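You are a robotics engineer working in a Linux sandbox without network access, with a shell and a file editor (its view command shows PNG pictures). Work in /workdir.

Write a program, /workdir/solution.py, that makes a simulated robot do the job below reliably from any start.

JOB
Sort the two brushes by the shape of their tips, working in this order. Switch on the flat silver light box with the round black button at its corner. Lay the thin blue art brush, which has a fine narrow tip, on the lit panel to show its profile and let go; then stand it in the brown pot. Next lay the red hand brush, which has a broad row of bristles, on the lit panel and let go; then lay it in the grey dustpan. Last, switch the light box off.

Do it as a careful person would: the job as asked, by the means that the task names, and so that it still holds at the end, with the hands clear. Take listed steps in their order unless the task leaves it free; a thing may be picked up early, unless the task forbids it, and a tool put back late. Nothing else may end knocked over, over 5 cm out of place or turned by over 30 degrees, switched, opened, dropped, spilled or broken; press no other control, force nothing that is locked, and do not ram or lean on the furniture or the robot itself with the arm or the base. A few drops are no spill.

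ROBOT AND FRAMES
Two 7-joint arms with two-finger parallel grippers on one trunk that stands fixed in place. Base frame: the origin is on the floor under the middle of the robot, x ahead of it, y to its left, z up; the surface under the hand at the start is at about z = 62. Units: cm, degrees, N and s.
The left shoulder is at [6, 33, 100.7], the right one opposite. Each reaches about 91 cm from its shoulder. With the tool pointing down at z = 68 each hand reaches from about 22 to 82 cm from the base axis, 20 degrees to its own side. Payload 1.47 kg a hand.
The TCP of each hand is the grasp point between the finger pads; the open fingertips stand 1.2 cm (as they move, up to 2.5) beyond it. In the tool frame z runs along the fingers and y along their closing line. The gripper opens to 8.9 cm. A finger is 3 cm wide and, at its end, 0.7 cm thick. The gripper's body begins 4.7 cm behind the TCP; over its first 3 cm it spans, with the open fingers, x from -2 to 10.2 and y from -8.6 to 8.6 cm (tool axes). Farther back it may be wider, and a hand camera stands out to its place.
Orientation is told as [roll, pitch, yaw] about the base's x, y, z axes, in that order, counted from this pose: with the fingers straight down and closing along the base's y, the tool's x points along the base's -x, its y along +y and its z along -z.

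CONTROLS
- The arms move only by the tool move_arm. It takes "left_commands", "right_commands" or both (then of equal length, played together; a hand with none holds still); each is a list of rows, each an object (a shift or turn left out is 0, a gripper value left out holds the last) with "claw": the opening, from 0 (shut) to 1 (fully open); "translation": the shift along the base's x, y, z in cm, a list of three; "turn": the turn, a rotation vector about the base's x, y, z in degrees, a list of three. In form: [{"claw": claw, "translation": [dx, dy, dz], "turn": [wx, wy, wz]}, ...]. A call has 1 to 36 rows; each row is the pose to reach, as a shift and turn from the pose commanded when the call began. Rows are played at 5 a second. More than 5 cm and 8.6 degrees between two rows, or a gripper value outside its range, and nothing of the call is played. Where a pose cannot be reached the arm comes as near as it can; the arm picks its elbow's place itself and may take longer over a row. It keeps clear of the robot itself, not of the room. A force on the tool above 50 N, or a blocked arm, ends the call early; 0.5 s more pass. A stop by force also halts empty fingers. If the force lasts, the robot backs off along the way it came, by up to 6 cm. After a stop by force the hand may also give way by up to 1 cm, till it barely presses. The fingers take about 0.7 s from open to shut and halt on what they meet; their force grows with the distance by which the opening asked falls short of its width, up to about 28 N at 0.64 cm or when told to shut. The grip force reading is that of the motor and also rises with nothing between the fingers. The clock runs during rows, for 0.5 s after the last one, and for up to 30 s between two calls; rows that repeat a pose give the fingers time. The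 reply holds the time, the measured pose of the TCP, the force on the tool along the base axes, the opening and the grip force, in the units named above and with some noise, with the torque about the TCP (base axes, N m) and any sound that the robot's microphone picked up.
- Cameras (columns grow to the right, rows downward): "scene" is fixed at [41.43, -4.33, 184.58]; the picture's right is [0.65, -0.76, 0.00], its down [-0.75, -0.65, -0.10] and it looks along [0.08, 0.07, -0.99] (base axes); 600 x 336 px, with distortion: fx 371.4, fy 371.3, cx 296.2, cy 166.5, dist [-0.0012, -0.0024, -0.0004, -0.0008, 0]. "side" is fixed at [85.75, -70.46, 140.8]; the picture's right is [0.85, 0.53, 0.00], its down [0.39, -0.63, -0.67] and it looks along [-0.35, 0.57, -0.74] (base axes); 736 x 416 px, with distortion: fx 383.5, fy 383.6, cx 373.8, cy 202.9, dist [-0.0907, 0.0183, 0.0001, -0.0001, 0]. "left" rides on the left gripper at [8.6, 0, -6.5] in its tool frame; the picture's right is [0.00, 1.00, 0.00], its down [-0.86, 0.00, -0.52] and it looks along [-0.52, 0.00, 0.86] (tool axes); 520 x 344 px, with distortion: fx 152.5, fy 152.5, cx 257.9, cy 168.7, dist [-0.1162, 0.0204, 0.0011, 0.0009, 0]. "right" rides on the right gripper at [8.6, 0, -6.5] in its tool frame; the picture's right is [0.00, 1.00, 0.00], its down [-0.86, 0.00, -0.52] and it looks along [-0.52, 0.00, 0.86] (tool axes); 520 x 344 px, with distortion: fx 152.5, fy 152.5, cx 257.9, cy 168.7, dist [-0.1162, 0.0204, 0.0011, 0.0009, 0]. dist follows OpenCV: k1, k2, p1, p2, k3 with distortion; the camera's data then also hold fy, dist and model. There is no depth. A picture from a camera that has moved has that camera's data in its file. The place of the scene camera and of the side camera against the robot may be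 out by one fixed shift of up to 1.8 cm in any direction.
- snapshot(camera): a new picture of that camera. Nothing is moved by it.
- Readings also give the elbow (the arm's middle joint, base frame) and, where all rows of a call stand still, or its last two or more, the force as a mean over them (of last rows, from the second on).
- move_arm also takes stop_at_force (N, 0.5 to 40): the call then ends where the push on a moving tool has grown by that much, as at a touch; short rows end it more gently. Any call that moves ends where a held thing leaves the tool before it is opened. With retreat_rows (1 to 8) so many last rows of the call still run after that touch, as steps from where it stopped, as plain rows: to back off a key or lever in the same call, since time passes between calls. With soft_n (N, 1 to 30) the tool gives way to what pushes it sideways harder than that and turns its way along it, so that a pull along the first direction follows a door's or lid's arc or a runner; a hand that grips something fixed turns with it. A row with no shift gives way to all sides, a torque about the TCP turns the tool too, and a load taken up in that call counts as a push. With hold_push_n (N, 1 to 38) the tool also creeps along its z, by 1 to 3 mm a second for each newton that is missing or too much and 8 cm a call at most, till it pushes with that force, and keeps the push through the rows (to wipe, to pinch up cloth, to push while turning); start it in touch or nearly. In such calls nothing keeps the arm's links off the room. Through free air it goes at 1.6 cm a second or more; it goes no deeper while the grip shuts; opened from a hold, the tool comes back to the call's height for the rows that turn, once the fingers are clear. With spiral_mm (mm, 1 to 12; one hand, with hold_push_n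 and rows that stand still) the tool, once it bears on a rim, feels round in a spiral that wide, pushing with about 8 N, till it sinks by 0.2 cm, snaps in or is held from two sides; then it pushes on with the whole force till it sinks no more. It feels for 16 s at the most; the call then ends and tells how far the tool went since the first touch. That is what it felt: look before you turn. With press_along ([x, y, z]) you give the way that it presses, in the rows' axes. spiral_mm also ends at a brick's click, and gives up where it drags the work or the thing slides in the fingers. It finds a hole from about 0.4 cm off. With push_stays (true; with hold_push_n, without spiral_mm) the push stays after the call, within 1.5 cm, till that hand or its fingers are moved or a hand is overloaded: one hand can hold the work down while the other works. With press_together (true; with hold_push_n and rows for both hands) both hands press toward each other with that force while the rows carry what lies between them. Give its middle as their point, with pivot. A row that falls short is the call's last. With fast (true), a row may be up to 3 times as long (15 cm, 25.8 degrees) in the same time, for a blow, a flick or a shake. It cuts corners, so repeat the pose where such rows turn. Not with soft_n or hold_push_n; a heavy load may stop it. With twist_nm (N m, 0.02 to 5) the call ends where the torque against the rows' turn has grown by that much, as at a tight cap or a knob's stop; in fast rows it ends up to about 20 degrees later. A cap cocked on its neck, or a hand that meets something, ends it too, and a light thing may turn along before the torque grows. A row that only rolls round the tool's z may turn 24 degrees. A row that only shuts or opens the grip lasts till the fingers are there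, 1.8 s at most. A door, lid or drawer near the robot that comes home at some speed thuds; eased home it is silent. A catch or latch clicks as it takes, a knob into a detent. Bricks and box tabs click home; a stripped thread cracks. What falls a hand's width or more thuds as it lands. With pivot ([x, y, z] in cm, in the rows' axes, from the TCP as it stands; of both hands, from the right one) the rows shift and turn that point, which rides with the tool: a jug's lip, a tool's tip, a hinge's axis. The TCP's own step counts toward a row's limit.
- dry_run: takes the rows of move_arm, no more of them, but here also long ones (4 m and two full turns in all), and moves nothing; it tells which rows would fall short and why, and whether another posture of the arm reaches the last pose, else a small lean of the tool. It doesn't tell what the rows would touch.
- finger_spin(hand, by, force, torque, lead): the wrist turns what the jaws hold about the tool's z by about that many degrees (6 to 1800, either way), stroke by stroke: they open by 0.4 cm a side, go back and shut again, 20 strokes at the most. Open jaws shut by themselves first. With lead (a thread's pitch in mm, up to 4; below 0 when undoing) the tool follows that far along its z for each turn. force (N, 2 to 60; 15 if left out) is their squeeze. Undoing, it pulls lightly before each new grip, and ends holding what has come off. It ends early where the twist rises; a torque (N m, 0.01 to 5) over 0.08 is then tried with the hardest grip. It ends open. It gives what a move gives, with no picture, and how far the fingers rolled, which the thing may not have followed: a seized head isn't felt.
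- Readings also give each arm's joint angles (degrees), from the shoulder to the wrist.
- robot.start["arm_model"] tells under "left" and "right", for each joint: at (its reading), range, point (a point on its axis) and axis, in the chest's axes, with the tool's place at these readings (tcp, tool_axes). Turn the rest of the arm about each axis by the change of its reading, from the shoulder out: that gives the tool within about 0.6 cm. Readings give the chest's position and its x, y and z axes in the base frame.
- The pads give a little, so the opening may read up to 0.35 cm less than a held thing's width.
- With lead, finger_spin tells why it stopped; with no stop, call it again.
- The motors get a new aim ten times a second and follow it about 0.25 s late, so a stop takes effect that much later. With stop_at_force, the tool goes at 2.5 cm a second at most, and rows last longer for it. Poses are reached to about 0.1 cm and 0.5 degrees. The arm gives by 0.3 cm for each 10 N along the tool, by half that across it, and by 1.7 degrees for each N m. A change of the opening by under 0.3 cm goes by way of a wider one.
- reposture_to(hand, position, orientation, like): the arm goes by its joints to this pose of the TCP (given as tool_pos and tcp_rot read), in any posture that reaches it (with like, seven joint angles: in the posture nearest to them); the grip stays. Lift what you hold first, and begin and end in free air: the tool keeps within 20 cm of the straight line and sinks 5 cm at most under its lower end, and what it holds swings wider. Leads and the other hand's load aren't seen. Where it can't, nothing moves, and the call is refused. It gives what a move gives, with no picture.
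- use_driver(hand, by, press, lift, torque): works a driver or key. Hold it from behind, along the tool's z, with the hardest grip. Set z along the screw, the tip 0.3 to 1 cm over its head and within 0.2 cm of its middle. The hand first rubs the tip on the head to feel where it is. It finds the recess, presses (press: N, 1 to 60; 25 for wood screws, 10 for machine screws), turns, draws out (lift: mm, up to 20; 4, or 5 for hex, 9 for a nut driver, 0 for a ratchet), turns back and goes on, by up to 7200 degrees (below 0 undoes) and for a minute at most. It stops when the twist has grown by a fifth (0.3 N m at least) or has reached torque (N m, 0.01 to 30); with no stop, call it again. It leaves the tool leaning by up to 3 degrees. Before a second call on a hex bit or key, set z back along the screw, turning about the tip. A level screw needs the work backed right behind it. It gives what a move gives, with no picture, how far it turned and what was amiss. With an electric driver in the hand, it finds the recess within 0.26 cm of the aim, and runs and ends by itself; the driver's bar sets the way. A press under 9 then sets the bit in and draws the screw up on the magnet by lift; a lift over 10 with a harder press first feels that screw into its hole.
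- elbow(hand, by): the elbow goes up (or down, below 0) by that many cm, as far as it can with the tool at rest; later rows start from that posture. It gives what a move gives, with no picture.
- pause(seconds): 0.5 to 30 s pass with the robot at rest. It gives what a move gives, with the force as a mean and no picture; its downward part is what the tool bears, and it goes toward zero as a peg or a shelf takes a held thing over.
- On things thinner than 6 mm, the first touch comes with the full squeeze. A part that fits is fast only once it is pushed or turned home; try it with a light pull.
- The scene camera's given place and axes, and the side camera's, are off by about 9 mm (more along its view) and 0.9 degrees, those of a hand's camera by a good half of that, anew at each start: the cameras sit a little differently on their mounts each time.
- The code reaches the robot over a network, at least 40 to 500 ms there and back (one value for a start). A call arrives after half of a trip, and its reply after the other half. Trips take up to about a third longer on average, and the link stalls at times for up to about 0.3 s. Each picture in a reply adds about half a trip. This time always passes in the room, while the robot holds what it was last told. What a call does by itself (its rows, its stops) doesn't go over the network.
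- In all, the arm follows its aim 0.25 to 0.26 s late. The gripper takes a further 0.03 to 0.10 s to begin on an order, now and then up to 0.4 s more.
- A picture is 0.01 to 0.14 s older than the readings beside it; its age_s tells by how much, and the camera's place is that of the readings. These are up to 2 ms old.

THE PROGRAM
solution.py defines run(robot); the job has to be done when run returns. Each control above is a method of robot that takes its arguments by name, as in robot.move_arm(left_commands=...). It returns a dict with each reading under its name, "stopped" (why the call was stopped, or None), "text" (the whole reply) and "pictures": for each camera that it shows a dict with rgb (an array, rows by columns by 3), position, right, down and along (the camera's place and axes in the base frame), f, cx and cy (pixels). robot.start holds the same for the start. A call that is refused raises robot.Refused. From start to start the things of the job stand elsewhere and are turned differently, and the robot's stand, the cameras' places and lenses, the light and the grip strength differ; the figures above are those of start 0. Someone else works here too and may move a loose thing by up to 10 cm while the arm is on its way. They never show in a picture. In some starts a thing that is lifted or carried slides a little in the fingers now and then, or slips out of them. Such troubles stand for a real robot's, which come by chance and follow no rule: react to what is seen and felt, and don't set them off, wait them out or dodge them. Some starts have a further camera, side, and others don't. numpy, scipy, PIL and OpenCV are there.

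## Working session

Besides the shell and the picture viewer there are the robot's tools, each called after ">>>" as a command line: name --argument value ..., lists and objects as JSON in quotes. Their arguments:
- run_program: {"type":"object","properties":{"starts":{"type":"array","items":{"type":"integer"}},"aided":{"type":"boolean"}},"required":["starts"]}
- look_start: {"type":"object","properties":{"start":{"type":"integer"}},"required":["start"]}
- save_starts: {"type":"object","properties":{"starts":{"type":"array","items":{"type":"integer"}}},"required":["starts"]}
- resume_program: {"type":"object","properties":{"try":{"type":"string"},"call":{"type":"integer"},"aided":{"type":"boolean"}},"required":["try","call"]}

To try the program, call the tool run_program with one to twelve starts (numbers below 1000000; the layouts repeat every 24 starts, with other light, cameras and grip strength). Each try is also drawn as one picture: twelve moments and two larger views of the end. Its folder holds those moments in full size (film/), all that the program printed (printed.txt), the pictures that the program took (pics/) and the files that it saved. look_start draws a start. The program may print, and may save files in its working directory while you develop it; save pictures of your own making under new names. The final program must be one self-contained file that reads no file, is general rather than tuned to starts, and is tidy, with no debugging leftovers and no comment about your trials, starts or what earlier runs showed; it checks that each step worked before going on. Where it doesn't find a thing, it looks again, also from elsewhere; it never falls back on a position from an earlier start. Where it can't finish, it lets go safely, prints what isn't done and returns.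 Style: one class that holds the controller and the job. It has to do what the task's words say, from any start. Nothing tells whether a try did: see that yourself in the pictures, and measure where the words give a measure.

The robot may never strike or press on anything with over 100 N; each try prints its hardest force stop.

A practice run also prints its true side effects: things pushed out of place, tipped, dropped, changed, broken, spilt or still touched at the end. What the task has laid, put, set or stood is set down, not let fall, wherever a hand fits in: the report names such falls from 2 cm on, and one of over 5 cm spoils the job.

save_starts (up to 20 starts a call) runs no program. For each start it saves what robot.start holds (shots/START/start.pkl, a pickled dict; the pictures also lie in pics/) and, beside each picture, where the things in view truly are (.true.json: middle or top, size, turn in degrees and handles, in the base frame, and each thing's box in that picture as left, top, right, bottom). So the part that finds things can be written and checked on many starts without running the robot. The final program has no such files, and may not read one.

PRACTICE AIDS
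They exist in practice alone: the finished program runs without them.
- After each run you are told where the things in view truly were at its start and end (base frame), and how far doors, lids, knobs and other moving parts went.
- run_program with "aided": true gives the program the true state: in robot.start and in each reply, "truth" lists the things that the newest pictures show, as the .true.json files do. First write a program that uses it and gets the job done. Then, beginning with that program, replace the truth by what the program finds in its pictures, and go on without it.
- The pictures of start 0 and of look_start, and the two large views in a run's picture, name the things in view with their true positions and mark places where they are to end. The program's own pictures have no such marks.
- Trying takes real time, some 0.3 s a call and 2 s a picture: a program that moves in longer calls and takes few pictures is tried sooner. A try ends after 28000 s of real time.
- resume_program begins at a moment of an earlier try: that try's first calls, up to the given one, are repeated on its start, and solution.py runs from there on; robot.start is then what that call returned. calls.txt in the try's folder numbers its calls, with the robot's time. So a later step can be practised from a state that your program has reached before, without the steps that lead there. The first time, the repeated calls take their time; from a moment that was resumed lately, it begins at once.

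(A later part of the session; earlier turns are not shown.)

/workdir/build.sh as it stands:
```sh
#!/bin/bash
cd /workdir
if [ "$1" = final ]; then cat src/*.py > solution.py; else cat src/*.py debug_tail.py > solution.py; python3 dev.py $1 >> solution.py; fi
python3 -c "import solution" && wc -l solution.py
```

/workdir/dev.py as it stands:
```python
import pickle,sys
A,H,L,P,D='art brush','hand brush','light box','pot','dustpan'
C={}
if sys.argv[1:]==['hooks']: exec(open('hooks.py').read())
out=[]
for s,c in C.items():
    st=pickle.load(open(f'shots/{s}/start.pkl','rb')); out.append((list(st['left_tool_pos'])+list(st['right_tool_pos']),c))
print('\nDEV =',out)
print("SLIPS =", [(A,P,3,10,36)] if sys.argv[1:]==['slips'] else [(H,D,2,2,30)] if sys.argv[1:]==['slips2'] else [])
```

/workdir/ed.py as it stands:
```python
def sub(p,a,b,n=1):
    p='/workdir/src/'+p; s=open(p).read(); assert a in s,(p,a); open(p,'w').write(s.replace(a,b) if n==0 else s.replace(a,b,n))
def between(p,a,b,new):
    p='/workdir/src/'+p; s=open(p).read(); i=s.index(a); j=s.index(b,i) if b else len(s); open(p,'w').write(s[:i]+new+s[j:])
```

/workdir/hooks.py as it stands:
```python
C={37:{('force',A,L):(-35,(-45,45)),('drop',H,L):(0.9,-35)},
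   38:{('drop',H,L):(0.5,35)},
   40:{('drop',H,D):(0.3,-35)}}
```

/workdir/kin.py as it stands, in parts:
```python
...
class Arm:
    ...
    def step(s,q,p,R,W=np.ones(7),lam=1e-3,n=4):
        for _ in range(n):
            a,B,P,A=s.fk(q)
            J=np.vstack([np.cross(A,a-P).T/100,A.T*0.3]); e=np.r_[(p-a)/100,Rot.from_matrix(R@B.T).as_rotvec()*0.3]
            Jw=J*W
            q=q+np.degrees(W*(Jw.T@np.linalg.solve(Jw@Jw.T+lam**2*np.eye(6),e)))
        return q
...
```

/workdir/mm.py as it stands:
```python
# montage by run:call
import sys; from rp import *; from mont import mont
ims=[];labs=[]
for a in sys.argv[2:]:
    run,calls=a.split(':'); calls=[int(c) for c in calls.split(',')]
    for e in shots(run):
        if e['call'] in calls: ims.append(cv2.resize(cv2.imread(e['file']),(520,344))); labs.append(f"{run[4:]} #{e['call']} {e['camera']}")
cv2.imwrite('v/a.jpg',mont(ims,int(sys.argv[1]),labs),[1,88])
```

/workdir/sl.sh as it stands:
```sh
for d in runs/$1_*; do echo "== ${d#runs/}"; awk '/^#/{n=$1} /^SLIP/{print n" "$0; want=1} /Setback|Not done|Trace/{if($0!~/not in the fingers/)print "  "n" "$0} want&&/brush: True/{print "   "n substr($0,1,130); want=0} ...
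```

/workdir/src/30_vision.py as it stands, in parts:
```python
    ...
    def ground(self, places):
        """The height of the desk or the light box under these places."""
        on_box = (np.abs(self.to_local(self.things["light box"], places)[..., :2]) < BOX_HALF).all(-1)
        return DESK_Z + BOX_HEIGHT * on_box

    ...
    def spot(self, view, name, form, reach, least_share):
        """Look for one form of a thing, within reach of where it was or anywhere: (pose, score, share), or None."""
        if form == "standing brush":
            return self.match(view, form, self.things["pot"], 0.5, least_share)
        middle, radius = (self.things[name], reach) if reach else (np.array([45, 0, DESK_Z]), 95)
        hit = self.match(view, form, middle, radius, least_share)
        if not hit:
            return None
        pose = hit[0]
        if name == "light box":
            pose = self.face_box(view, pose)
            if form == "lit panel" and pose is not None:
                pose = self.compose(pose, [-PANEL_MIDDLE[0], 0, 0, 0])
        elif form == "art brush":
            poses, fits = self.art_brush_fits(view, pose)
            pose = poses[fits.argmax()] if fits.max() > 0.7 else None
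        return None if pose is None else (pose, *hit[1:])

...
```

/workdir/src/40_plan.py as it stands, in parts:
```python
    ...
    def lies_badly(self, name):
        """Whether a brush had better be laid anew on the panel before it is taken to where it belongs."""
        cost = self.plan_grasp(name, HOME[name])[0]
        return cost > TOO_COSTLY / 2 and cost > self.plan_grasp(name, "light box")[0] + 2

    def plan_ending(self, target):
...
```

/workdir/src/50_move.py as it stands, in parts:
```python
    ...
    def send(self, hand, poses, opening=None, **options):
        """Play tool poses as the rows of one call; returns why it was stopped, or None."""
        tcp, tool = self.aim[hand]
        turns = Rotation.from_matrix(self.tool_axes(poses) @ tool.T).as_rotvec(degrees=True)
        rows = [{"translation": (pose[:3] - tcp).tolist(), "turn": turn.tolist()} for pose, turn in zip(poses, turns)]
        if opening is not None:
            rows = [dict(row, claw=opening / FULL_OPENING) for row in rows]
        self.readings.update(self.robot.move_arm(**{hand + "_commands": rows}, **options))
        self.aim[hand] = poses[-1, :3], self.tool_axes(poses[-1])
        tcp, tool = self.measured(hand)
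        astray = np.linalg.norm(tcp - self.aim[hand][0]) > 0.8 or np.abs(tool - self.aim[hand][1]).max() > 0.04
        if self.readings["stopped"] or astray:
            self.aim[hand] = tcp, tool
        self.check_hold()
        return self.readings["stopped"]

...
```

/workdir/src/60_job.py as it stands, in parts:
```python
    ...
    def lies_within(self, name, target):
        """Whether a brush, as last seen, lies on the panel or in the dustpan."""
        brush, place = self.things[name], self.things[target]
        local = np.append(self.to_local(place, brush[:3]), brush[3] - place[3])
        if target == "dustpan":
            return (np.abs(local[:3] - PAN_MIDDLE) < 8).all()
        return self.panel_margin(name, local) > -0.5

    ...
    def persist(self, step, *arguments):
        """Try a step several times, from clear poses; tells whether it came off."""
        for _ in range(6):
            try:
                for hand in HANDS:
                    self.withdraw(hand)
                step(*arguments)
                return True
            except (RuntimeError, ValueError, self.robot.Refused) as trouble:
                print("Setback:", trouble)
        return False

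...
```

View /workdir/v/a.jpg

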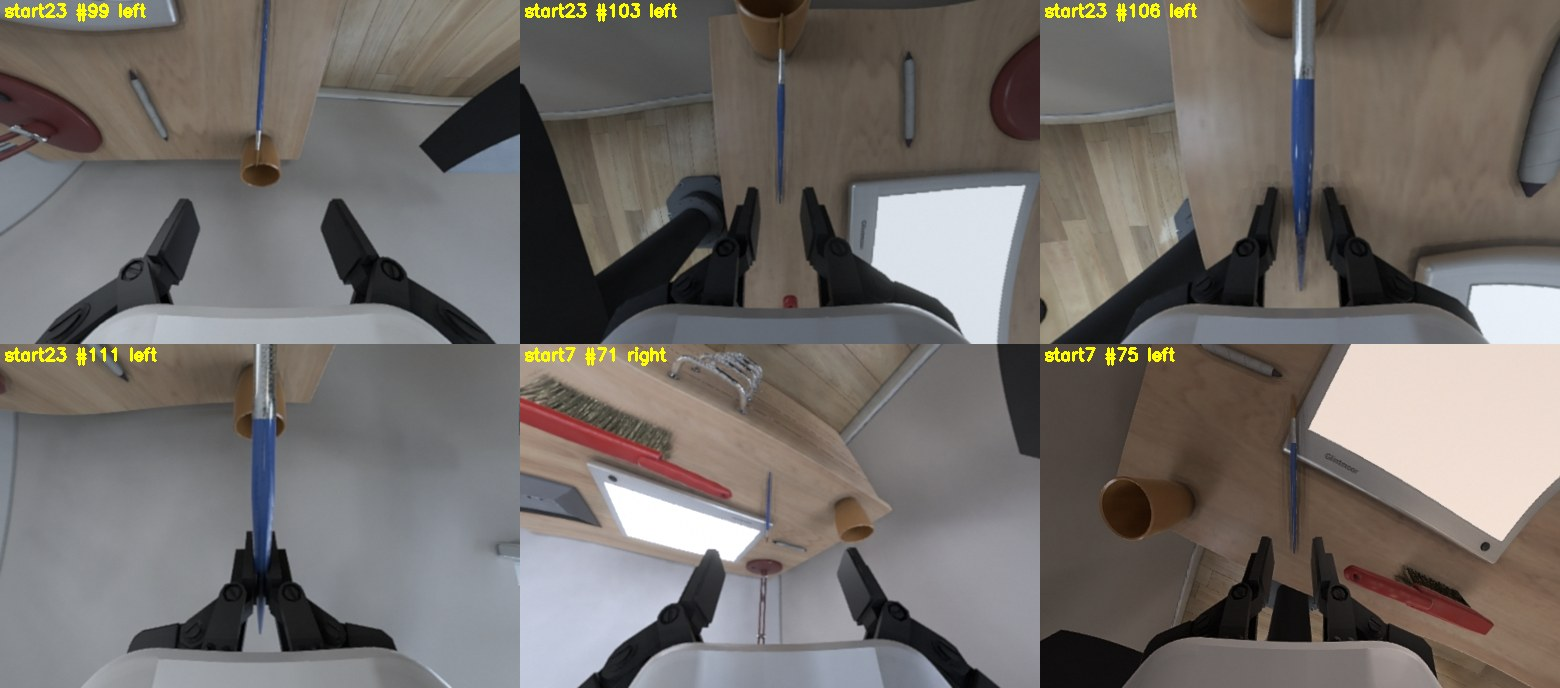

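```bash
cd /workdir && python3 - <<'E'
from ed import sub
sub('40_plan.py','''        """Whether a brush had better be laid anew on the panel before it is taken to where it belongs."""
''','''        """Whether a brush had better be laid anew on the panel before it is taken to where it belongs."""
        if name == "art brush" and not self.lies_within(name, "light box"):
            return True  # only there is it sure to lie level, with ends that can be told apart
''')
E
sed -i 's/(A,P,3,10,36)/(A,P,2,10,30)/' dev.py; ./build.sh slips; cat fz.sh; ./fz.sh 1200 96 2; sleep 1
```

```text
1499 solution.py
#!/bin/bash
# fz.sh first count level
export OMP_NUM_THREADS=1 OPENBLAS_NUM_THREADS=1; cd /workdir; h=$(($1+$2/2))
python3 fz.py $1 $h $3 > f1.txt 2>&1 & python3 fz.py $h $(($1+$2)) $3 > f2.txt 2>&1; wait
cat f1.txt f2.txt > f.txt; echo "ok $(grep -c '^[0-9]* ok' f.txt) of $(wc -l < f.txt); wall: $(grep -o "wall [-0-9.]*" f.txt | cut -c6- | sort -n | head -20 | tr "\n" " ") swivel: $(grep -o "sw [0-9]*" f.txt | cut -c4- | sort -n | tail -8 | tr "\n" " ")"
grep "FAIL\|\['\|short\|no clear\|no way\|Error\|well within\|wall [-0-3]\.\|still" f.txt | sed 's/  */ /g; s/\.\]/]/g; s/\. / /g; s/art brush/A/g; s/hand brush/H/g' | cut -c1-${W:-300}
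Still running in the background as job /tmp/bash_jobs.1000/220f10014430 (pid 8375).
```

>>> run_program --starts '[2,6,9,12,15,16,17,22]' --aided true

```text
start 2: the program ran to its end; ended at 212 s after 89 calls; force stops 0; side effects: none; picture: runs/034_start2/film.png
truly, at the start (base frame, cm): light box power button middle [63.0, -16.5, 64.2], slid to -0.0 (shut 0.0, open 0.2); art brush middle [51.3, 19.8, 62.5], turned 71.0 degrees; light box top top [77.9, 0.0, 64.2], turned -90.0 degrees; brush water pot middle [57.9, 43.4, 66.2], turned 119.0 degrees; hand brush middle [51.0, -6.9, 65.9], turned -90.0 degrees; dustpan middle [60.9, -41.8, 65.2], turned -7.0 degrees; paper blending stump middle [71.0, 33.0, 62.7], turned -90.0 degrees; desk lamp middle [85.5, 30.0, 84.8], turned -65.0 degrees; light box middle [77.0, 0.0, 63.1], turned -90.0 degrees
truly, at the end (base frame, cm): light box power button middle [63.0, -16.5, 64.2], slid to -0.0 (shut 0.0, open 0.2); art brush middle [61.7, 46.1, 72.4], turned 40.0 degrees; light box top top [77.9, 0.0, 64.2], turned -90.0 degrees; brush water pot middle [57.9, 43.4, 66.2], turned 119.0 degrees; hand brush middle [67.0, -38.1, 66.3], turned -117.0 degrees; dustpan middle [60.9, -41.8, 65.2], turned -7.0 degrees
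truly, parts that move: light box power button slides from 0 (shut) to 2 (open) mm: -0 at the start, -0 to 1.5 on the way, -0 at the end; top plan chest drawer slides from 0 (shut) to 613 (open) mm: 0 at the start, 0 to 0 on the way, 0 at the end; second plan chest drawer slides from 0 (shut) to 613 (open) mm: 0 at the start, 0 to 0 on the way, 0 at the end; third plan chest drawer slides from 0 (shut) to 613 (open) mm: 0 at the start, 0 to 0 on the way, 0 at the end; desk lamp switch slides from 0 (shut) to 2 (open) mm: -0 at the start, -0 to -0 on the way, -0 at the end

start 6: the program ran to its end; ended at 231 s after 89 calls; force stops 0; side effects: none; picture: runs/034_start6/film.png
truly, at the start (base frame, cm): light box power button middle [63.0, -16.5, 64.2], slid to -0.0 (shut 0.0, open 0.2); art brush middle [50.8, 26.9, 62.5], turned -1.0 degrees; light box top top [77.9, 0.0, 64.2], turned -90.0 degrees; brush water pot middle [56.5, 40.5, 66.2], turned -5.0 degrees; hand brush middle [54.3, 4.4, 65.9], turned -99.0 degrees; dustpan middle [60.6, -40.3, 65.2], turned 12.0 degrees; light box middle [77.0, 0.0, 63.1], turned -90.0 degrees
truly, at the end (base frame, cm): light box power button middle [63.0, -16.5, 64.2], slid to -0.0 (shut 0.0, open 0.2); art brush middle [57.9, 43.9, 71.9], turned 70.0 degrees; light box top top [77.9, 0.0, 64.2], turned -90.0 degrees; brush water pot middle [56.5, 40.5, 66.2], turned -5.0 degrees; hand brush middle [65.4, -35.1, 66.3], turned -99.0 degrees; dustpan middle [60.6, -40.3, 65.2], turned 12.0 degrees
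truly, parts that move: light box power button slides from 0 (shut) to 2 (open) mm: -0 at the start, -0 to 1.4 on the way, -0 at the end; top plan chest drawer slides from 0 (shut) to 613 (open) mm: 0 at the start, 0 to 0 on the way, 0 at the end; second plan chest drawer slides from 0 (shut) to 613 (open) mm: 0 at the start, 0 to 0 on the way, 0 at the end; third plan chest drawer slides from 0 (shut) to 613 (open) mm: 0 at the start, 0 to 0 on the way, 0 at the end; desk lamp switch slides from 0 (shut) to 2 (open) mm: -0 at the start, -0 to -0 on the way, -0 at the end

start 9: the program ran to its end; ended at 364 s after 141 calls; force stops 0; side effects: none; picture: runs/034_start9/film.png
truly, at the start (base frame, cm): light box power button middle [58.0, -6.5, 64.2], slid to -0.0 (shut 0.0, open 0.2); art brush middle [37.5, 4.2, 62.5], turned 90.0 degrees; light box top top [72.9, 10.0, 64.2], turned -90.0 degrees; brush water pot middle [50.9, 49.8, 66.2], turned 131.0 degrees; hand brush middle [46.0, 3.1, 65.9], turned -90.0 degrees; dustpan middle [81.6, -30.4, 65.2], turned 162.0 degrees; paper blending stump middle [66.0, 43.0, 62.7], turned -90.0 degrees; light box middle [72.0, 10.0, 63.1], turned -90.0 degrees; desk lamp middle [80.5, 40.0, 84.8], turned -65.0 degrees; top plan chest drawer middle [65.5, 7.0, 53.2], slid to 0.0 (shut 0.0, open 61.3)
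truly, at the end (base frame, cm): light box power button middle [58.0, -6.5, 64.2], slid to -0.0 (shut 0.0, open 0.2); art brush middle [52.7, 55.9, 72.8], turned 72.0 degrees; light box top top [72.9, 10.0, 64.2], turned -90.0 degrees; brush water pot middle [50.9, 49.8, 66.2], turned 131.0 degrees; hand brush middle [73.1, -28.1, 66.3], turned -145.0 degrees; dustpan middle [81.6, -30.4, 65.2], turned 162.0 degrees
truly, parts that move: light box power button slides from 0 (shut) to 2 (open) mm: -0 at the start, -0 to 1.4 on the way, -0 at the end; top plan chest drawer slides from 0 (shut) to 613 (open) mm: 0 at the start, 0 to 0 on the way, 0 at the end; second plan chest drawer slides from 0 (shut) to 613 (open) mm: 0 at the start, 0 to 0 on the way, 0 at the end; third plan chest drawer slides from 0 (shut) to 613 (open) mm: 0 at the start, 0 to 0 on the way, 0 at the end; fourth plan chest drawer slides from 0 (shut) to 613 (open) mm: 0 at the start, 0 to 0 on the way, 0 at the end; desk lamp switch slides from 0 (shut) to 2 (open) mm: -0 at the start, -0 to -0 on the way, -0 at the end

start 12: the program ran to its end; ended at 377 s after 151 calls; force stops 0; side effects: brush was dropped, not set down; picture: runs/034_start12/film.png
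truly, at the start (base frame, cm): light box power button middle [58.0, -16.5, 64.2], slid to -0.0 (shut 0.0, open 0.2); art brush middle [41.5, 6.3, 62.5], turned -93.0 degrees; light box top top [72.9, 0.0, 64.2], turned -90.0 degrees; brush water pot middle [48.2, 19.1, 66.2], turned 80.0 degrees; hand brush middle [46.0, -6.9, 65.9], turned -90.0 degrees; dustpan middle [67.2, -40.9, 65.2], turned 0.0 degrees
truly, at the end (base frame, cm): light box power button middle [58.0, -16.5, 64.2], slid to -0.0 (shut 0.0, open 0.2); art brush middle [51.6, 20.8, 71.9], turned 24.0 degrees; light box top top [72.9, 0.0, 64.2], turned -90.0 degrees; brush water pot middle [48.2, 19.1, 66.2], turned 80.0 degrees; hand brush middle [72.3, -37.0, 66.3], turned -110.0 degrees; dustpan middle [67.2, -40.9, 65.2], turned 0.0 degrees
truly, parts that move: light box power button slides from 0 (shut) to 2 (open) mm: -0 at the start, -0 to 1.4 on the way, -0 at the end; top plan chest drawer slides from 0 (shut) to 613 (open) mm: 0 at the start, 0 to 0 on the way, 0 at the end; second plan chest drawer slides from 0 (shut) to 613 (open) mm: 0 at the start, 0 to 0 on the way, 0 at the end; third plan chest drawer slides from 0 (shut) to 613 (open) mm: 0 at the start, 0 to 0 on the way, 0 at the end; desk lamp switch slides from 0 (shut) to 2 (open) mm: -0 at the start, -0 to -0 on the way, -0 at the end; fourth plan chest drawer slides from 0 (shut) to 613 (open) mm: 0 at the start, 0 to 0 on the way, 0 at the end

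start 15: the program ran to its end; ended at 272 s after 105 calls; force stops 0; side effects: none; picture: runs/034_start15/film.png
truly, at the start (base frame, cm): light box power button middle [32.9, -49.1, 64.2], slid to -0.0 (shut 0.0, open 0.2); art brush middle [37.8, -15.8, 62.5], turned -129.0 degrees; light box top top [55.1, -48.0, 64.2], turned -135.0 degrees; brush water pot middle [69.9, -6.9, 66.2], turned 50.0 degrees; hand brush middle [31.2, -33.9, 65.9], turned -135.0 degrees; dustpan middle [33.4, -80.6, 65.2], turned -50.0 degrees; cotton rag middle [-23.3, -77.7, 80.3], its own corners [[-23.9, -61.4, 80.3], [-38.8, -77.0, 80.4], [-23.1, -92.3, 80.3], [-8.2, -76.8, 80.5]], 100% lying open
truly, at the end (base frame, cm): light box power button middle [32.9, -49.1, 64.2], slid to -0.0 (shut 0.0, open 0.2); art brush middle [48.8, -47.4, 64.5], turned -45.0 degrees; light box top top [55.1, -48.0, 64.2], turned -135.0 degrees; brush water pot middle [69.9, -6.9, 66.2], turned 50.0 degrees; hand brush middle [31.2, -33.9, 65.9], turned -135.0 degrees; dustpan middle [33.4, -80.6, 65.2], turned -50.0 degrees
truly, parts that move: light box power button slides from 0 (shut) to 2 (open) mm: -0 at the start, -0 to 1.5 on the way, -0 at the end; top plan chest drawer slides from 0 (shut) to 613 (open) mm: 0 at the start, 0 to 0 on the way, 0 at the end; second plan chest drawer slides from 0 (shut) to 613 (open) mm: 0 at the start, 0 to 0 on the way, 0 at the end; third plan chest drawer slides from 0 (shut) to 613 (open) mm: 0 at the start, 0 to 0 on the way, 0 at the end; desk lamp switch slides from 0 (shut) to 2 (open) mm: -0 at the start, -0 to -0 on the way, -0 at the end; fourth plan chest drawer slides from 0 (shut) to 613 (open) mm: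 0 at the start, 0 to 0 on the way, 0 at the end

start 16: the program ran to its end; ended at 410 s after 184 calls; force stops 0; side effects: brush was dropped, not set down; picture: runs/034_start16/film.png
truly, at the start (base frame, cm): light box power button middle [53.0, -16.5, 64.2], slid to -0.0 (shut 0.0, open 0.2); art brush middle [35.8, 24.6, 62.5], turned -121.0 degrees; light box top top [67.9, 0.0, 64.2], turned -90.0 degrees; brush water pot middle [48.4, 38.0, 66.2], turned 19.0 degrees; hand brush middle [37.7, -4.0, 65.9], turned -99.0 degrees; dustpan middle [59.2, -37.0, 65.2], turned 0.0 degrees; paper blending stump middle [61.0, 33.0, 62.7], turned -90.0 degrees; desk lamp middle [75.5, 30.0, 84.8], turned -65.0 degrees; light box middle [67.0, 0.0, 63.1], turned -90.0 degrees; desk lamp switch middle [84.0, 28.8, 64.2], slid to -0.0 (shut 0.0, open 0.2)
truly, at the end (base frame, cm): light box power button middle [53.0, -16.5, 64.2], slid to -0.0 (shut 0.0, open 0.2); art brush middle [46.6, 26.6, 67.1], turned 81.0 degrees; light box top top [67.9, 0.0, 64.2], turned -90.0 degrees; brush water pot middle [48.4, 38.0, 66.2], turned 19.0 degrees; hand brush middle [37.7, -4.0, 65.9], turned -99.0 degrees; dustpan middle [59.2, -37.0, 65.2], turned 0.0 degrees
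truly, parts that move: light box power button slides from 0 (shut) to 2 (open) mm: -0 at the start, -0 to 1.5 on the way, -0 at the end; desk lamp switch slides from 0 (shut) to 2 (open) mm: -0 at the start, -0 to -0 on the way, -0 at the end; top plan chest drawer slides from 0 (shut) to 613 (open) mm: 0 at the start, 0 to 0 on the way, 0 at the end; second plan chest drawer slides from 0 (shut) to 613 (open) mm: 0 at the start, 0 to 0 on the way, 0 at the end

start 17: the program ran to its end; ended at 421 s after 162 calls; force stops 0; side effects: none; picture: runs/034_start17/film.png
truly, at the start (base frame, cm): light box power button middle [58.0, -16.5, 64.2], slid to -0.0 (shut 0.0, open 0.2); art brush middle [51.8, 14.1, 62.5], turned -101.0 degrees; light box top top [72.9, 0.0, 64.2], turned -90.0 degrees; brush water pot middle [45.9, 32.6, 66.2], turned 96.0 degrees; hand brush middle [41.8, -4.6, 65.9], turned -86.0 degrees; dustpan middle [64.2, -37.0, 65.2], turned 0.0 degrees
truly, at the end (base frame, cm): light box power button middle [58.0, -16.5, 64.2], slid to -0.0 (shut 0.0, open 0.2); art brush middle [49.1, 34.5, 71.9], turned 25.0 degrees; light box top top [72.9, 0.0, 64.2], turned -90.0 degrees; brush water pot middle [45.8, 32.7, 66.2], turned 96.0 degrees; hand brush middle [69.2, -33.4, 66.3], turned -110.0 degrees; dustpan middle [64.2, -37.0, 65.2], turned 0.0 degrees
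truly, parts that move: light box power button slides from 0 (shut) to 2 (open) mm: -0 at the start, -0 to 1.4 on the way, -0 at the end; top plan chest drawer slides from 0 (shut) to 613 (open) mm: 0 at the start, 0 to 0 on the way, 0 at the end; second plan chest drawer slides from 0 (shut) to 613 (open) mm: 0 at the start, 0 to 0 on the way, 0 at the end; third plan chest drawer slides from 0 (shut) to 613 (open) mm: 0 at the start, 0 to 0 on the way, 0 at the end; desk lamp switch slides from 0 (shut) to 2 (open) mm: -0 at the start, -0 to -0 on the way, -0 at the end; fourth plan chest drawer slides from 0 (shut) to 613 (open) mm: 0 at the start, 0 to 0 on the way, 0 at the end

start 22: the program ran to its end; ended at 409 s after 157 calls; force stops 0; side effects: brush was dropped, not set down; picture: runs/034_start22/film.png
truly, at the start (base frame, cm): light box power button middle [63.0, -11.5, 64.2], slid to -0.0 (shut 0.0, open 0.2); art brush middle [44.6, 10.5, 62.5], turned 84.0 degrees; light box top top [77.9, 5.0, 64.2], turned -90.0 degrees; brush water pot middle [52.5, 38.0, 66.2], turned -135.0 degrees; hand brush middle [51.5, -18.8, 65.9], turned -102.0 degrees; dustpan middle [81.9, -33.8, 65.2], turned -173.0 degrees; cotton rag middle [43.4, -71.4, 80.3], its own corners [[31.5, -60.3, 80.3], [32.0, -81.9, 80.4], [53.9, -81.6, 80.3], [53.5, -60.1, 80.5]], 100% lying open
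truly, at the end (base frame, cm): light box power button middle [63.0, -11.5, 64.2], slid to -0.0 (shut 0.0, open 0.2); art brush middle [52.2, 41.8, 71.8], turned 96.0 degrees; light box top top [77.9, 5.0, 64.2], turned -90.0 degrees; brush water pot middle [52.5, 38.0, 66.2], turned -135.0 degrees; hand brush middle [74.6, -31.5, 66.3], turned -51.0 degrees; dustpan middle [81.9, -33.8, 65.2], turned -173.0 degrees
truly, parts that move: light box power button slides from 0 (shut) to 2 (open) mm: -0 at the start, -0 to 1.5 on the way, -0 at the end; top plan chest drawer slides from 0 (shut) to 613 (open) mm: 0 at the start, 0 to 0 on the way, 0 at the end; second plan chest drawer slides from 0 (shut) to 613 (open) mm: 0 at the start, 0 to 0 on the way, 0 at the end; third plan chest drawer slides from 0 (shut) to 613 (open) mm: 0 at the start, 0 to 0 on the way, 0 at the end; desk lamp switch slides from 0 (shut) to 2 (open) mm: -0 at the start, -0 to -0 on the way, -0 at the end
```

```bash
cd /workdir && ./sl.sh 034 | cut -c1-150; cat /tmp/bash_jobs.1000/220f10014430/rc; cat /tmp/bash_jobs.1000/220f10014430/stdout | tail -n +8 | cut -c1-260 | head -30
```

```text
== 034_start12
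#39 SLIP at [ 50.9   7.4  84.9 -13.   19.3] edge 12.3 pot [48.4 18.8] w 0.03
   #41   art brush: True [ 51.5   7.3  62.  345.3]  d1.0 sc [(0.84, 1.0), 0] err [-0.3  0.2] -1 tilt 8
#69 SLIP at [47.4 12.9 86.9 -0.1 30.3] edge 8.8 pot [48.5 19.4] w 0.0
   #72   art brush: True [ 55.6  13.2  64.2 180.4]  d1.2 sc [(0.69, 1.0), 0] err [-4.5  0.1] 177 tilt 36
== 034_start15
  #39 Setback: the art brush is not between the fingers
#51 SLIP at [ 50.8 -23.8  77.1 -62.8  -6.6] edge 15.2 pot [69.8 -6.9] w 0.0
   #53   art brush: True [ 50.7 -23.9  62.  295.8]  d1.0 sc [(0.78, 1.0), 0] err [0.  0.2] 1 tilt 138
  #58 Setback: the art brush is not between the fingers
  #71 Setback: the right arm was stopped on its way
#96 SLIP at [ 47.8 -45.8  80.2 -46.5   8.2] edge 28.5 pot [69.3 -8.4] w 0.02
  #105 Not done: stand the art brush in the pot; lay the hand brush on the lit panel; lay the hand brush in the dustpan
== 034_start16
  #37 Setback: the art brush is not between the fingers
#66 SLIP at [45.5 25.3 86.6 79.5 53.7] edge 12.1 pot [48.4 38. ] w 0.0
   #74   art brush: True [44.5 28.5 62.  86.1]  d4.5 sc [(0.62, 1.0), 0, (0.34, 1.0), 0, (0.6, 1.0), 0] err [-2.1  1.9] 5 tilt 74
  #94 Setback: the art brush was not found
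  #184 Not done: stand the art brush in the pot; lay the hand brush on the lit panel; lay the hand brush in the dustpan
== 034_start17
#44 SLIP at [45.2 28.1 86.6 30.  48.4] edge 7.8 pot [45.9 32.6] w 0.01
   #49   art brush: True [57.4 33.8 62.  52.7]  d1.2 sc [(0.47, 1.0), 0] err [0.1 0.3] -1 tilt 36
#78 SLIP at [44.9 26.9 86.7 29.7 46.5] edge 7.4 pot [46.1 32.6] w 0.0
   #85   art brush: True [56.7 37.3 62.  39.2]  d5.0 sc [(0.48, 1.0), 0, 0, 0, (0.93, 1.0), 0] err [-0.7  0.6] 3 tilt 72
  #121 Setback: row 1 steps farther than a row can; nothing moved
== 034_start2
#45 SLIP at [58.1 43.1 88.2 75.  43. ] edge 16.0 pot [58.3 43.6] w 0.0
   #48   art brush: True [ 59.2  44.8  62.  247.3] standing brush d1.1 sc [0, (0.83, 1.0)] err [-2.5 -1.3] -153 tilt 101
== 034_start22
#48 SLIP at [59.1 26.4 88.2 90.6 54.4] edge 15.6 pot [52.1 37.9] w 0.03
   #51   art brush: True [59.1 41.3 62.  92.1]  d1.5 sc [(0.33, 1.0), 0] err [ 0.6 -0.1] -1 tilt 18
#82 SLIP at [56.4 31.7 86.6 90.3 55.9] edge 12.9 pot [52.7 38.4] w 0.02
   #85   art brush: True [ 60.4  39.7  62.  114.6]  d1.0 sc [(0.79, 1.0), 0] err [ 0.4 -0.2] -1 tilt 108
== 034_start6
== 034_start9
  #24 Setback: the art brush is not between the fingers
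  #35 Setback: the left arm was stopped on its way
#74 SLIP at [53.5 43.  88.1 74.8 56.2] edge 13.5 pot [51.1 50.3] w 0.01
   #76   art brush: True [59.  53.1 62.  79.4]  d1.3 sc [(0.5, 1.0), 0] err [ 0.2 -0.4] -2 tilt 54
#102 SLIP at [51.4 50.4 86.2 75.  56. ] edge 11.5 pot [51.1 50.3] w 0.0
   #105   art brush: True [49.6 49.9 62.  55.5] standing brush d1.1 sc [(0.74, 1.0), (0.77, 1.0)] err [-3.1 -6. ] -16 tilt 66
0
ok 95 of 96; wall: 1.1 1.1 1.7 1.9 3.1 3.1 3.3 3.3 3.8 3.8 3.8 4.1 4.2 4.2 4.2 4.5 4.5 4.5 4.6 4.6  swivel: 62 65 67 70 70 71 73 74 
1214 ok wall 3.8 ('travel<rest<approach', array([ 31., -19., -25])) calls 127 sw 31 el 8 re 1/0 MOVE art [ 45 23 62 192]; #24 A gone; DROP [ 69 1 64 402] A; #53 A lost 28s
1216 ok wall 1.9 ('travel<rest<approach', array([ 35., -20., -29])) calls 150 sw 23 el 8 re 1/0 DROP [ 47 11 62 255] A; #40 A lost; MOVE art [ 72 -2 64 -244]; #67 A gone; MOVE han [ 37 -14 62 263]; #103 H gone; DROP [ 62 -6 64 -420] brush on its back; #128 H l
1217 ok wall 3.8 ('travel<rest<switch', array([ 29., -19., -24])) calls 131 sw 34 el 6 re 0/0 DROP [ 50 25 62 200] A; #43 A lost; MOVE pot [39 25 62 -2]; DROP [ 47 -8 62 -266] brush on its left; #85 H lost; MOVE han [ 45 -18 62 -248]; #92 H gone 24s
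1220 ok wall 1.7 ('travel<rest<approach', array([ 24., -8., -33])) calls 141 sw 59 el 8 re 1/0 DROP [ 67 1 64 214] A; #42 A lost; MOVE pot [ 62 44 62 -33]; MOVE pot [ 70 39 62 -54]; #70 pot is no longer where it was 24s
1226 ok wall 3.8 ('travel<rest<approach', array([ 33., -19., -27])) calls 99 sw 47 el 9 re 0/0 DROP [ 73 -36 62 -87] H; #74 H lost 16s
1232 FAIL wall 12.4 calls 178 sw 31 el 13 re 1/0 MOVE art [ 81 7 64 120]; #41 A gone; MOVE dus [ 66 -24 62 156]; DROP [ 73 7 64 -13] brush on its left; #90 H lost; #108 no way to take H; #124 no way to take H; #138 no way to take H; #154 no way to take H; #168
1243 ok wall 1.1 ('reposture_to<straighten<survey', array([108., -37., -78])) calls 85 sw 41 el 3 re 1/0 17s
1245 ok wall 3.3 ('travel<rest<approach', array([ 59., -27., -44])) calls 119 sw 44 el 5 re 1/0 DROP [ 61 12 64 420] A; #39 A lost; MOVE art [ 59 5 64 419]; #48 A gone; MOVE pot [ 48 45 62 -26] 26s
1268 ok wall 1.1 ('reposture_to<straighten<survey', array([116., -25., -87])) calls 89 sw 23 el 2 re 2/0 14s
1288 ok wall 3.1 ('travel<rest<approach', array([ 27., -19., -23])) calls 132 sw 46 el 7 re 1/0 MOVE art [ 40 18 62 243]; #21 A gone; DROP [50 33 62 22] A; #49 A lost; MOVE art [59 30 62 42]; #59 A gone 28s
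1289 ok wall 3.1 ('travel<rest<approach', array([ 34., -19., -27])) calls 132 sw 45 el 11 re 0/0 DROP [52 32 62 96] A; #43 A lost; MOVE han [ 61 4 64 -479]; #100 H gone; MOVE dus [ 68 -35 62 -14] 25s
1292 ok wall 3.3 ('travel<rest<approach', array([ 33., -19., -27])) calls 87 sw 35 el 3 re 1/0 15s
```

```bash
cd /workdir && sed -n '/^#53 /,/^#76 /p' runs/034_start15/printed.txt | grep -v "dustpan\|hand brush\|  pot:" | cut -c1-215; echo; sed -n '/^#29 /,/^#38 /p' runs/034_start9/printed.txt | grep -v "dustpan\|hand brush\|  pot:" | cut -c1-215; echo;  sed -n '/^#118 /,/^#124 /p' runs/034_start17/printed.txt | grep -v "dustpan\|hand brush\|  pot:" | cut -c1-215
```

```text
#53 snap right
   art brush: True [ 50.7 -23.9  62.  295.8]  d1.0 sc [(0.78, 1.0), 0] err [0.  0.2] 1 tilt 138
   plan_grasp ['art brush', 'light box'] -> (np.float64(3.7882137427772333), 'right', array([-7. , -0. ,  2.8,  0. , 11. ]), 0)  (2.1s)
#54 move r t141 p[46.77, -15.48, 76.48] r[0.0, -11.1, -64.4] F[0.6, -1.2, 0.0] w3.06 q[21, 17, 5, 133, -24, 32, -69] 
#55 snap right
   art brush: True [ 51.  -24.6  62.  295.4]  d0.8 sc [(0.84, 1.0), 0] err [ 0.3 -0.5] 0 tilt 138
#56 move r t144 p[47.24, -16.79, 73.51] r[-0.1, -11.1, -64.4] F[0.6, 0.3, -0.4] w3.06 q[24, 22, 0, 133, -25, 27, -69] 
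#57 move r t150 p[48.04, -18.23, 64.73] r[0.0, -11.0, -64.3] F[0.1, 0.0, 0.1] w3.06 q[25, 37, -5, 129, -32, 15, -64] stopped in row 23 (right hand): the force on the tool changed by as much as was asked; the command
#58 snap right
   between_fingers ['right', 'art brush'] -> False  (0.0s)
Setback: the art brush is not between the fingers
#59 move r t152 p[47.17, -16.88, 73.59] r[0.0, -11.0, -64.8] F[-0.5, 0.1, 0.8] w3.06 q[22, 21, 1, 134, -26, 27, -68] 
#60 move r t155 p[49.03, -21.24, 84.1] r[0.0, -0.2, -60.2] F[-0.4, 0.0, 0.4] w8.89 q[7, 6, 8, 132, -2, 42, -103] 
#61 snap right
   art brush: True [ 50.1 -22.4  62.  295.9]  d0.9 sc [(0.87, 1.0), 0] err [-0.6  1.7] 1 tilt 138
   plan_grasp ['art brush', 'light box'] -> (np.float64(3.552637665347894), 'right', array([ -0.5,  -0. ,   2.8, 180. ,  11. ]), 0)  (2.5s)
#62 move r t162 p[40.94, -22.65, 80.31] r[0.0, -5.6, -152.5] F[-0.1, 0.1, 0.5] w3.05 q[11, 1, 6, 145, -2, 39, -9] 
#63 move r t166 p[50.79, -23.98, 76.68] r[0.1, -11.1, 115.7] F[-0.1, 0.6, 0.8] w3.05 q[10, 20, -2, 128, 19, 37, 57] 
#64 snap right
   art brush: True [ 50.7 -24.4  64.2 296.3]  d0.5 sc [(0.65, 1.0), 0] err [-0.  -0.3] 1 tilt 138
   plan_grasp ['art brush', 'light box'] -> (np.float64(2.7379581983442147), 'right', array([ -1. ,  -0. ,   2.6, 180. ,   0. ]), 0)  (2.7s)
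#65 move r t172 p[50.1, -23.5, 78.78] r[-0.1, -0.3, 115.7] F[-0.3, 0.3, -0.8] w3.05 q[19, 14, -7, 133, 4, 33, 74] 
#66 snap right
   art brush: True [ 50.8 -24.5  64.2 295.7]  d0.6 sc [(0.67, 1.0), 0] err [ 0.1 -0.4] 1 tilt 138
#67 move r t175 p[50.26, -23.54, 75.87] r[-0.1, -0.3, 115.2] F[-0.1, 0.0, -0.3] w3.05 q[19, 19, -6, 132, 5, 29, 73] 
#68 move r t181 p[50.28, -23.56, 66.58] r[0.0, -0.3, 115.2] F[0.2, -0.7, 0.2] w3.05 q[16, 34, -4, 130, 8, 16, 71] 
#69 snap right
   between_fingers ['right', 'art brush'] -> True  (0.0s)
#70 move r t182 p[50.44, -23.46, 66.95] r[-0.3, -0.2, 115.2] F[-1.0, 1.0, 5.7] w0.04 q[17, 34, -4, 130, 8, 16, 71] 
Setback: the art brush is not in the fingers
#71 move r t184 p[50.4, -23.47, 67.64] r[-0.4, -0.3, 115.1] F[-0.5, 0.3, 0.9] w0.04 q[17, 32, -4, 130, 8, 17, 71] stopped in row 3 (right hand): the held thing left the tool; the commanded pose is now the measured o
Setback: the right arm was stopped on its way
#72 move r t188 p[50.86, -28.35, 88.89] r[0.3, 0.0, 90.2] F[-1.0, 0.1, -0.2] w8.87 q[13, 2, -7, 128, 0, 50, 95] 
#73 snap right
   art brush: True [ 50.3 -24.5  64.2 297. ]  d1.0 sc [(0.62, 1.0), 0] err [-0.4 -0.4] 2 tilt 150
   plan_grasp ['art brush', 'light box'] -> (np.float64(3.134047417708044), 'right', array([ -0.5,   0. ,   2.8,   0. , -11. ]), 0)  (2.6s)
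#74 move r t196 p[46.31, -35.09, 83.69] r[0.5, 5.7, -166.3] F[0.5, 0.5, -0.1] w3.08 q[8, -3, -12, 146, 1, 31, -18] 
#75 move r t200 p[50.99, -26.05, 78.6] r[0.2, 11.0, -63.2] F[-0.2, 1.2, -0.6] w3.08 q[5, 17, 0, 128, 16, 40, -124] 
#76 snap right

#29 move l t69 p[34.26, -1.28, 74.89] r[-0.3, 35.2, 130.6] F[0.0, -0.4, -0.5] w5.77 q[19, 21, 26, 137, -157, 12, 148] 
#30 snap left
   art brush: True [40.2 -1.3 62.  85.6]  d1.0 sc [(0.76, 0.85), 0] err [ 0.1 -0. ] -1 tilt 0
#31 move l t72 p[35.3, -2.77, 72.29] r[-0.4, 35.2, 130.6] F[-0.8, 0.4, 0.2] w5.77 q[18, 28, 28, 133, -154, 15, 142] 
#32 move l t77 p[38.77, -6.7, 64.85] r[-0.3, 35.2, 130.6] F[-0.3, -0.2, 0.6] w5.77 q[22, 47, 24, 118, -155, 19, 137] 
#33 snap left
   between_fingers ['left', 'art brush'] -> True  (0.0s)
#34 move l t79 p[38.9, -6.85, 65.33] r[-0.4, 35.6, 130.6] F[1.2, -1.2, 1.8] w0.01 q[22, 46, 24, 119, -154, 19, 137] 
Setback: the art brush is not in the fingers
#35 move l t81 p[38.34, -6.35, 66.34] r[-0.5, 35.8, 130.6] F[0.3, -1.4, 0.7] w0.01 q[22, 44, 24, 121, -155, 19, 139] stopped in row 3 (left hand): the held thing left the tool; the commanded pose is now the measured
Setback: the left arm was stopped on its way
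#36 elbo l t82 p[38.26, -6.37, 66.23] r[-0.4, 35.6, 130.6] F[-0.3, 1.2, 0.0] w0.01 q[29, 42, 18, 120, -159, 17, 147] 
#37 move l t87 p[37.47, -6.41, 84.06] r[0.3, 0.0, 120.0] F[0.0, 0.4, 0.1] w8.85 q[35, 17, 17, 119, -6, 45, -4] 
#38 snap left

#118 snap right
   art brush: True [ 45.6  32.2  62.  208.9] standing brush d0.7 sc [0, (0.72, 1.0)] err [-3.5 -2.3] -176 tilt 76
#119 elbo r t306 p[37.7, 28.19, 82.47] r[0.2, -55.8, 29.5] F[0.0, -0.6, -0.1] w3.09 q[82, 40, -18, 99, -96, 23, -50] 
#120 move r t310 p[20.15, 10.42, 91.4] r[0.3, -47.0, -16.7] F[0.8, -1.0, 0.4] w6.33 q[98, 12, -6, 119, -45, 74, -49] 
#121 move_arm REFUSED row 1 steps farther than a row can; nothing moved
Setback: row 1 steps farther than a row can; nothing moved
#122 move r t317 p[22.44, 1.35, 91.41] r[0.0, -30.6, -103.0] F[0.3, -0.3, -0.2] w6.33 q[86, 12, -20, 112, -2, 87, -11] 
#123 move r t322 p[22.42, 1.33, 91.44] r[-0.2, -11.2, 153.4] F[-0.5, 0.7, 0.3] w6.33 q[81, -14, -21, 140, 8, 54, 82] 
#124 move r t326 p[42.74, -7.74, 80.35] r[-0.1, -0.1, 95.3] F[0.7, 0.3, -0.2] w6.33 q[58, 12, -23, 133, 8, 36, 113] 
```

```bash
cd /workdir && python3 - <<'E'
from ed import sub
sub('30_vision.py','''            pose = poses[fits.argmax()] if fits.max() > 0.7 else None
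''','''            poses[:, 2] = self.ground(poses[:, :3])
            pose = poses[fits.argmax()] if fits.max() > 0.7 else None
''')
sub('50_move.py','''        rows = [{"translation": (pose[:3] - tcp).tolist(), "turn": turn.tolist()} for pose, turn in zip(poses, turns)]
''','''        steps = np.hstack([poses[:, :3] - tcp, turns])
        lead = int(np.linalg.norm(turns[0]) / 8)  # rows that undo a roll which a stop has left
        steps = np.vstack([np.linspace(0, steps[0], lead + 2)[1:], steps[1:]])
        rows = [{"translation": step[:3].tolist(), "turn": step[3:].tolist()} for step in steps]
''')
sub('60_job.py','''        for _ in range(6):
            try:''','''        for _ in range(8):
            try:''')
E
python3 mm.py 3 034_start15:55,58,64 034_start16:68,76 034_start9:33; grep "snap" runs/034_start16/printed.txt | sed -n '22,34p' | tr '\n' ' '
```

```text
#72 snap scene #73 snap left #74 snap right #76 snap left #80 snap right #82 snap right #85 snap left #88 snap left #92 snap right #94 snap right #97 snap left #99 snap scene #100 snap left 
```

View /workdir/v/a.jpg

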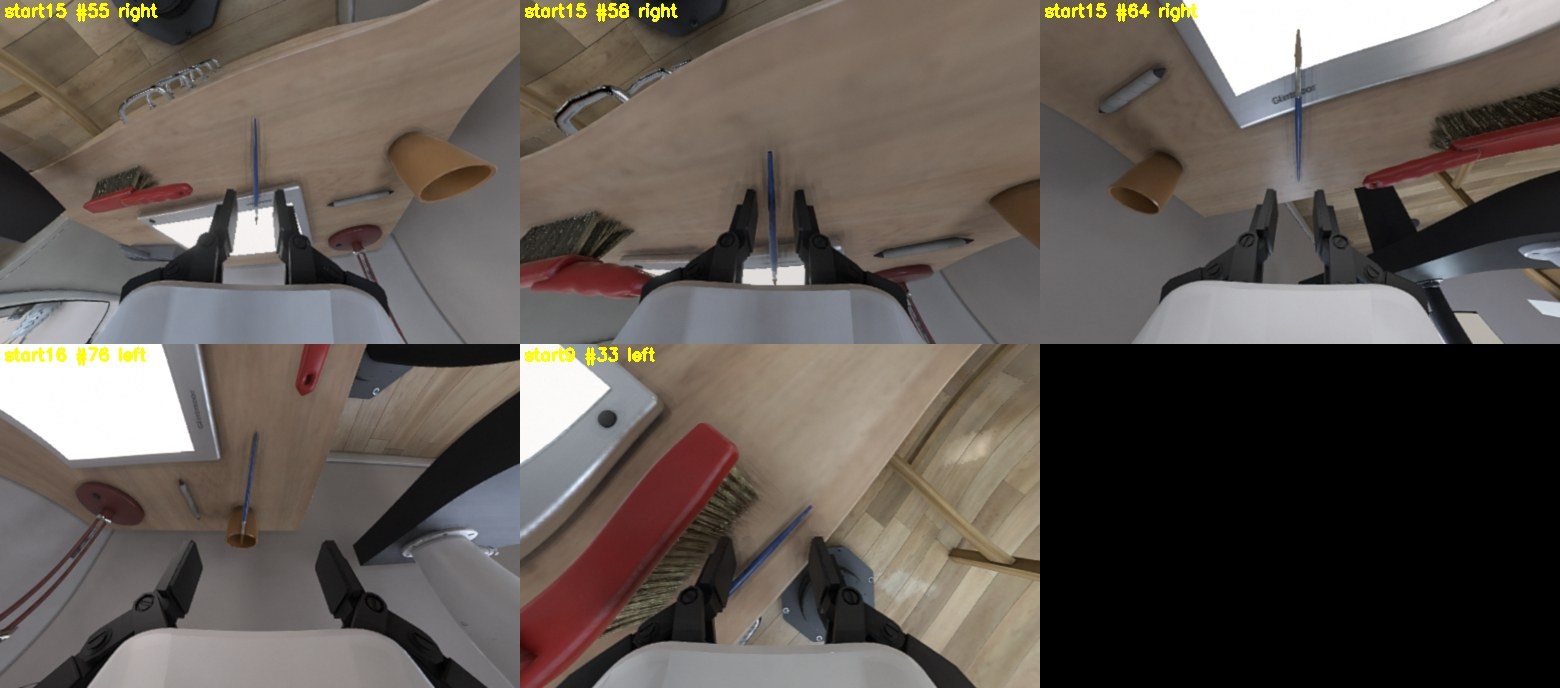

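```bash
cd /workdir && sed -i 's/\[(H,D,2,2,30)\]/[(H,L,1,3,12),(H,D,1,4,20)]/' dev.py && ./build.sh slips2 && tail -1 solution.py
```

```text
1503 solution.py
SLIPS = [('hand brush', 'light box', 1, 3, 12), ('hand brush', 'dustpan', 1, 4, 20)]
```

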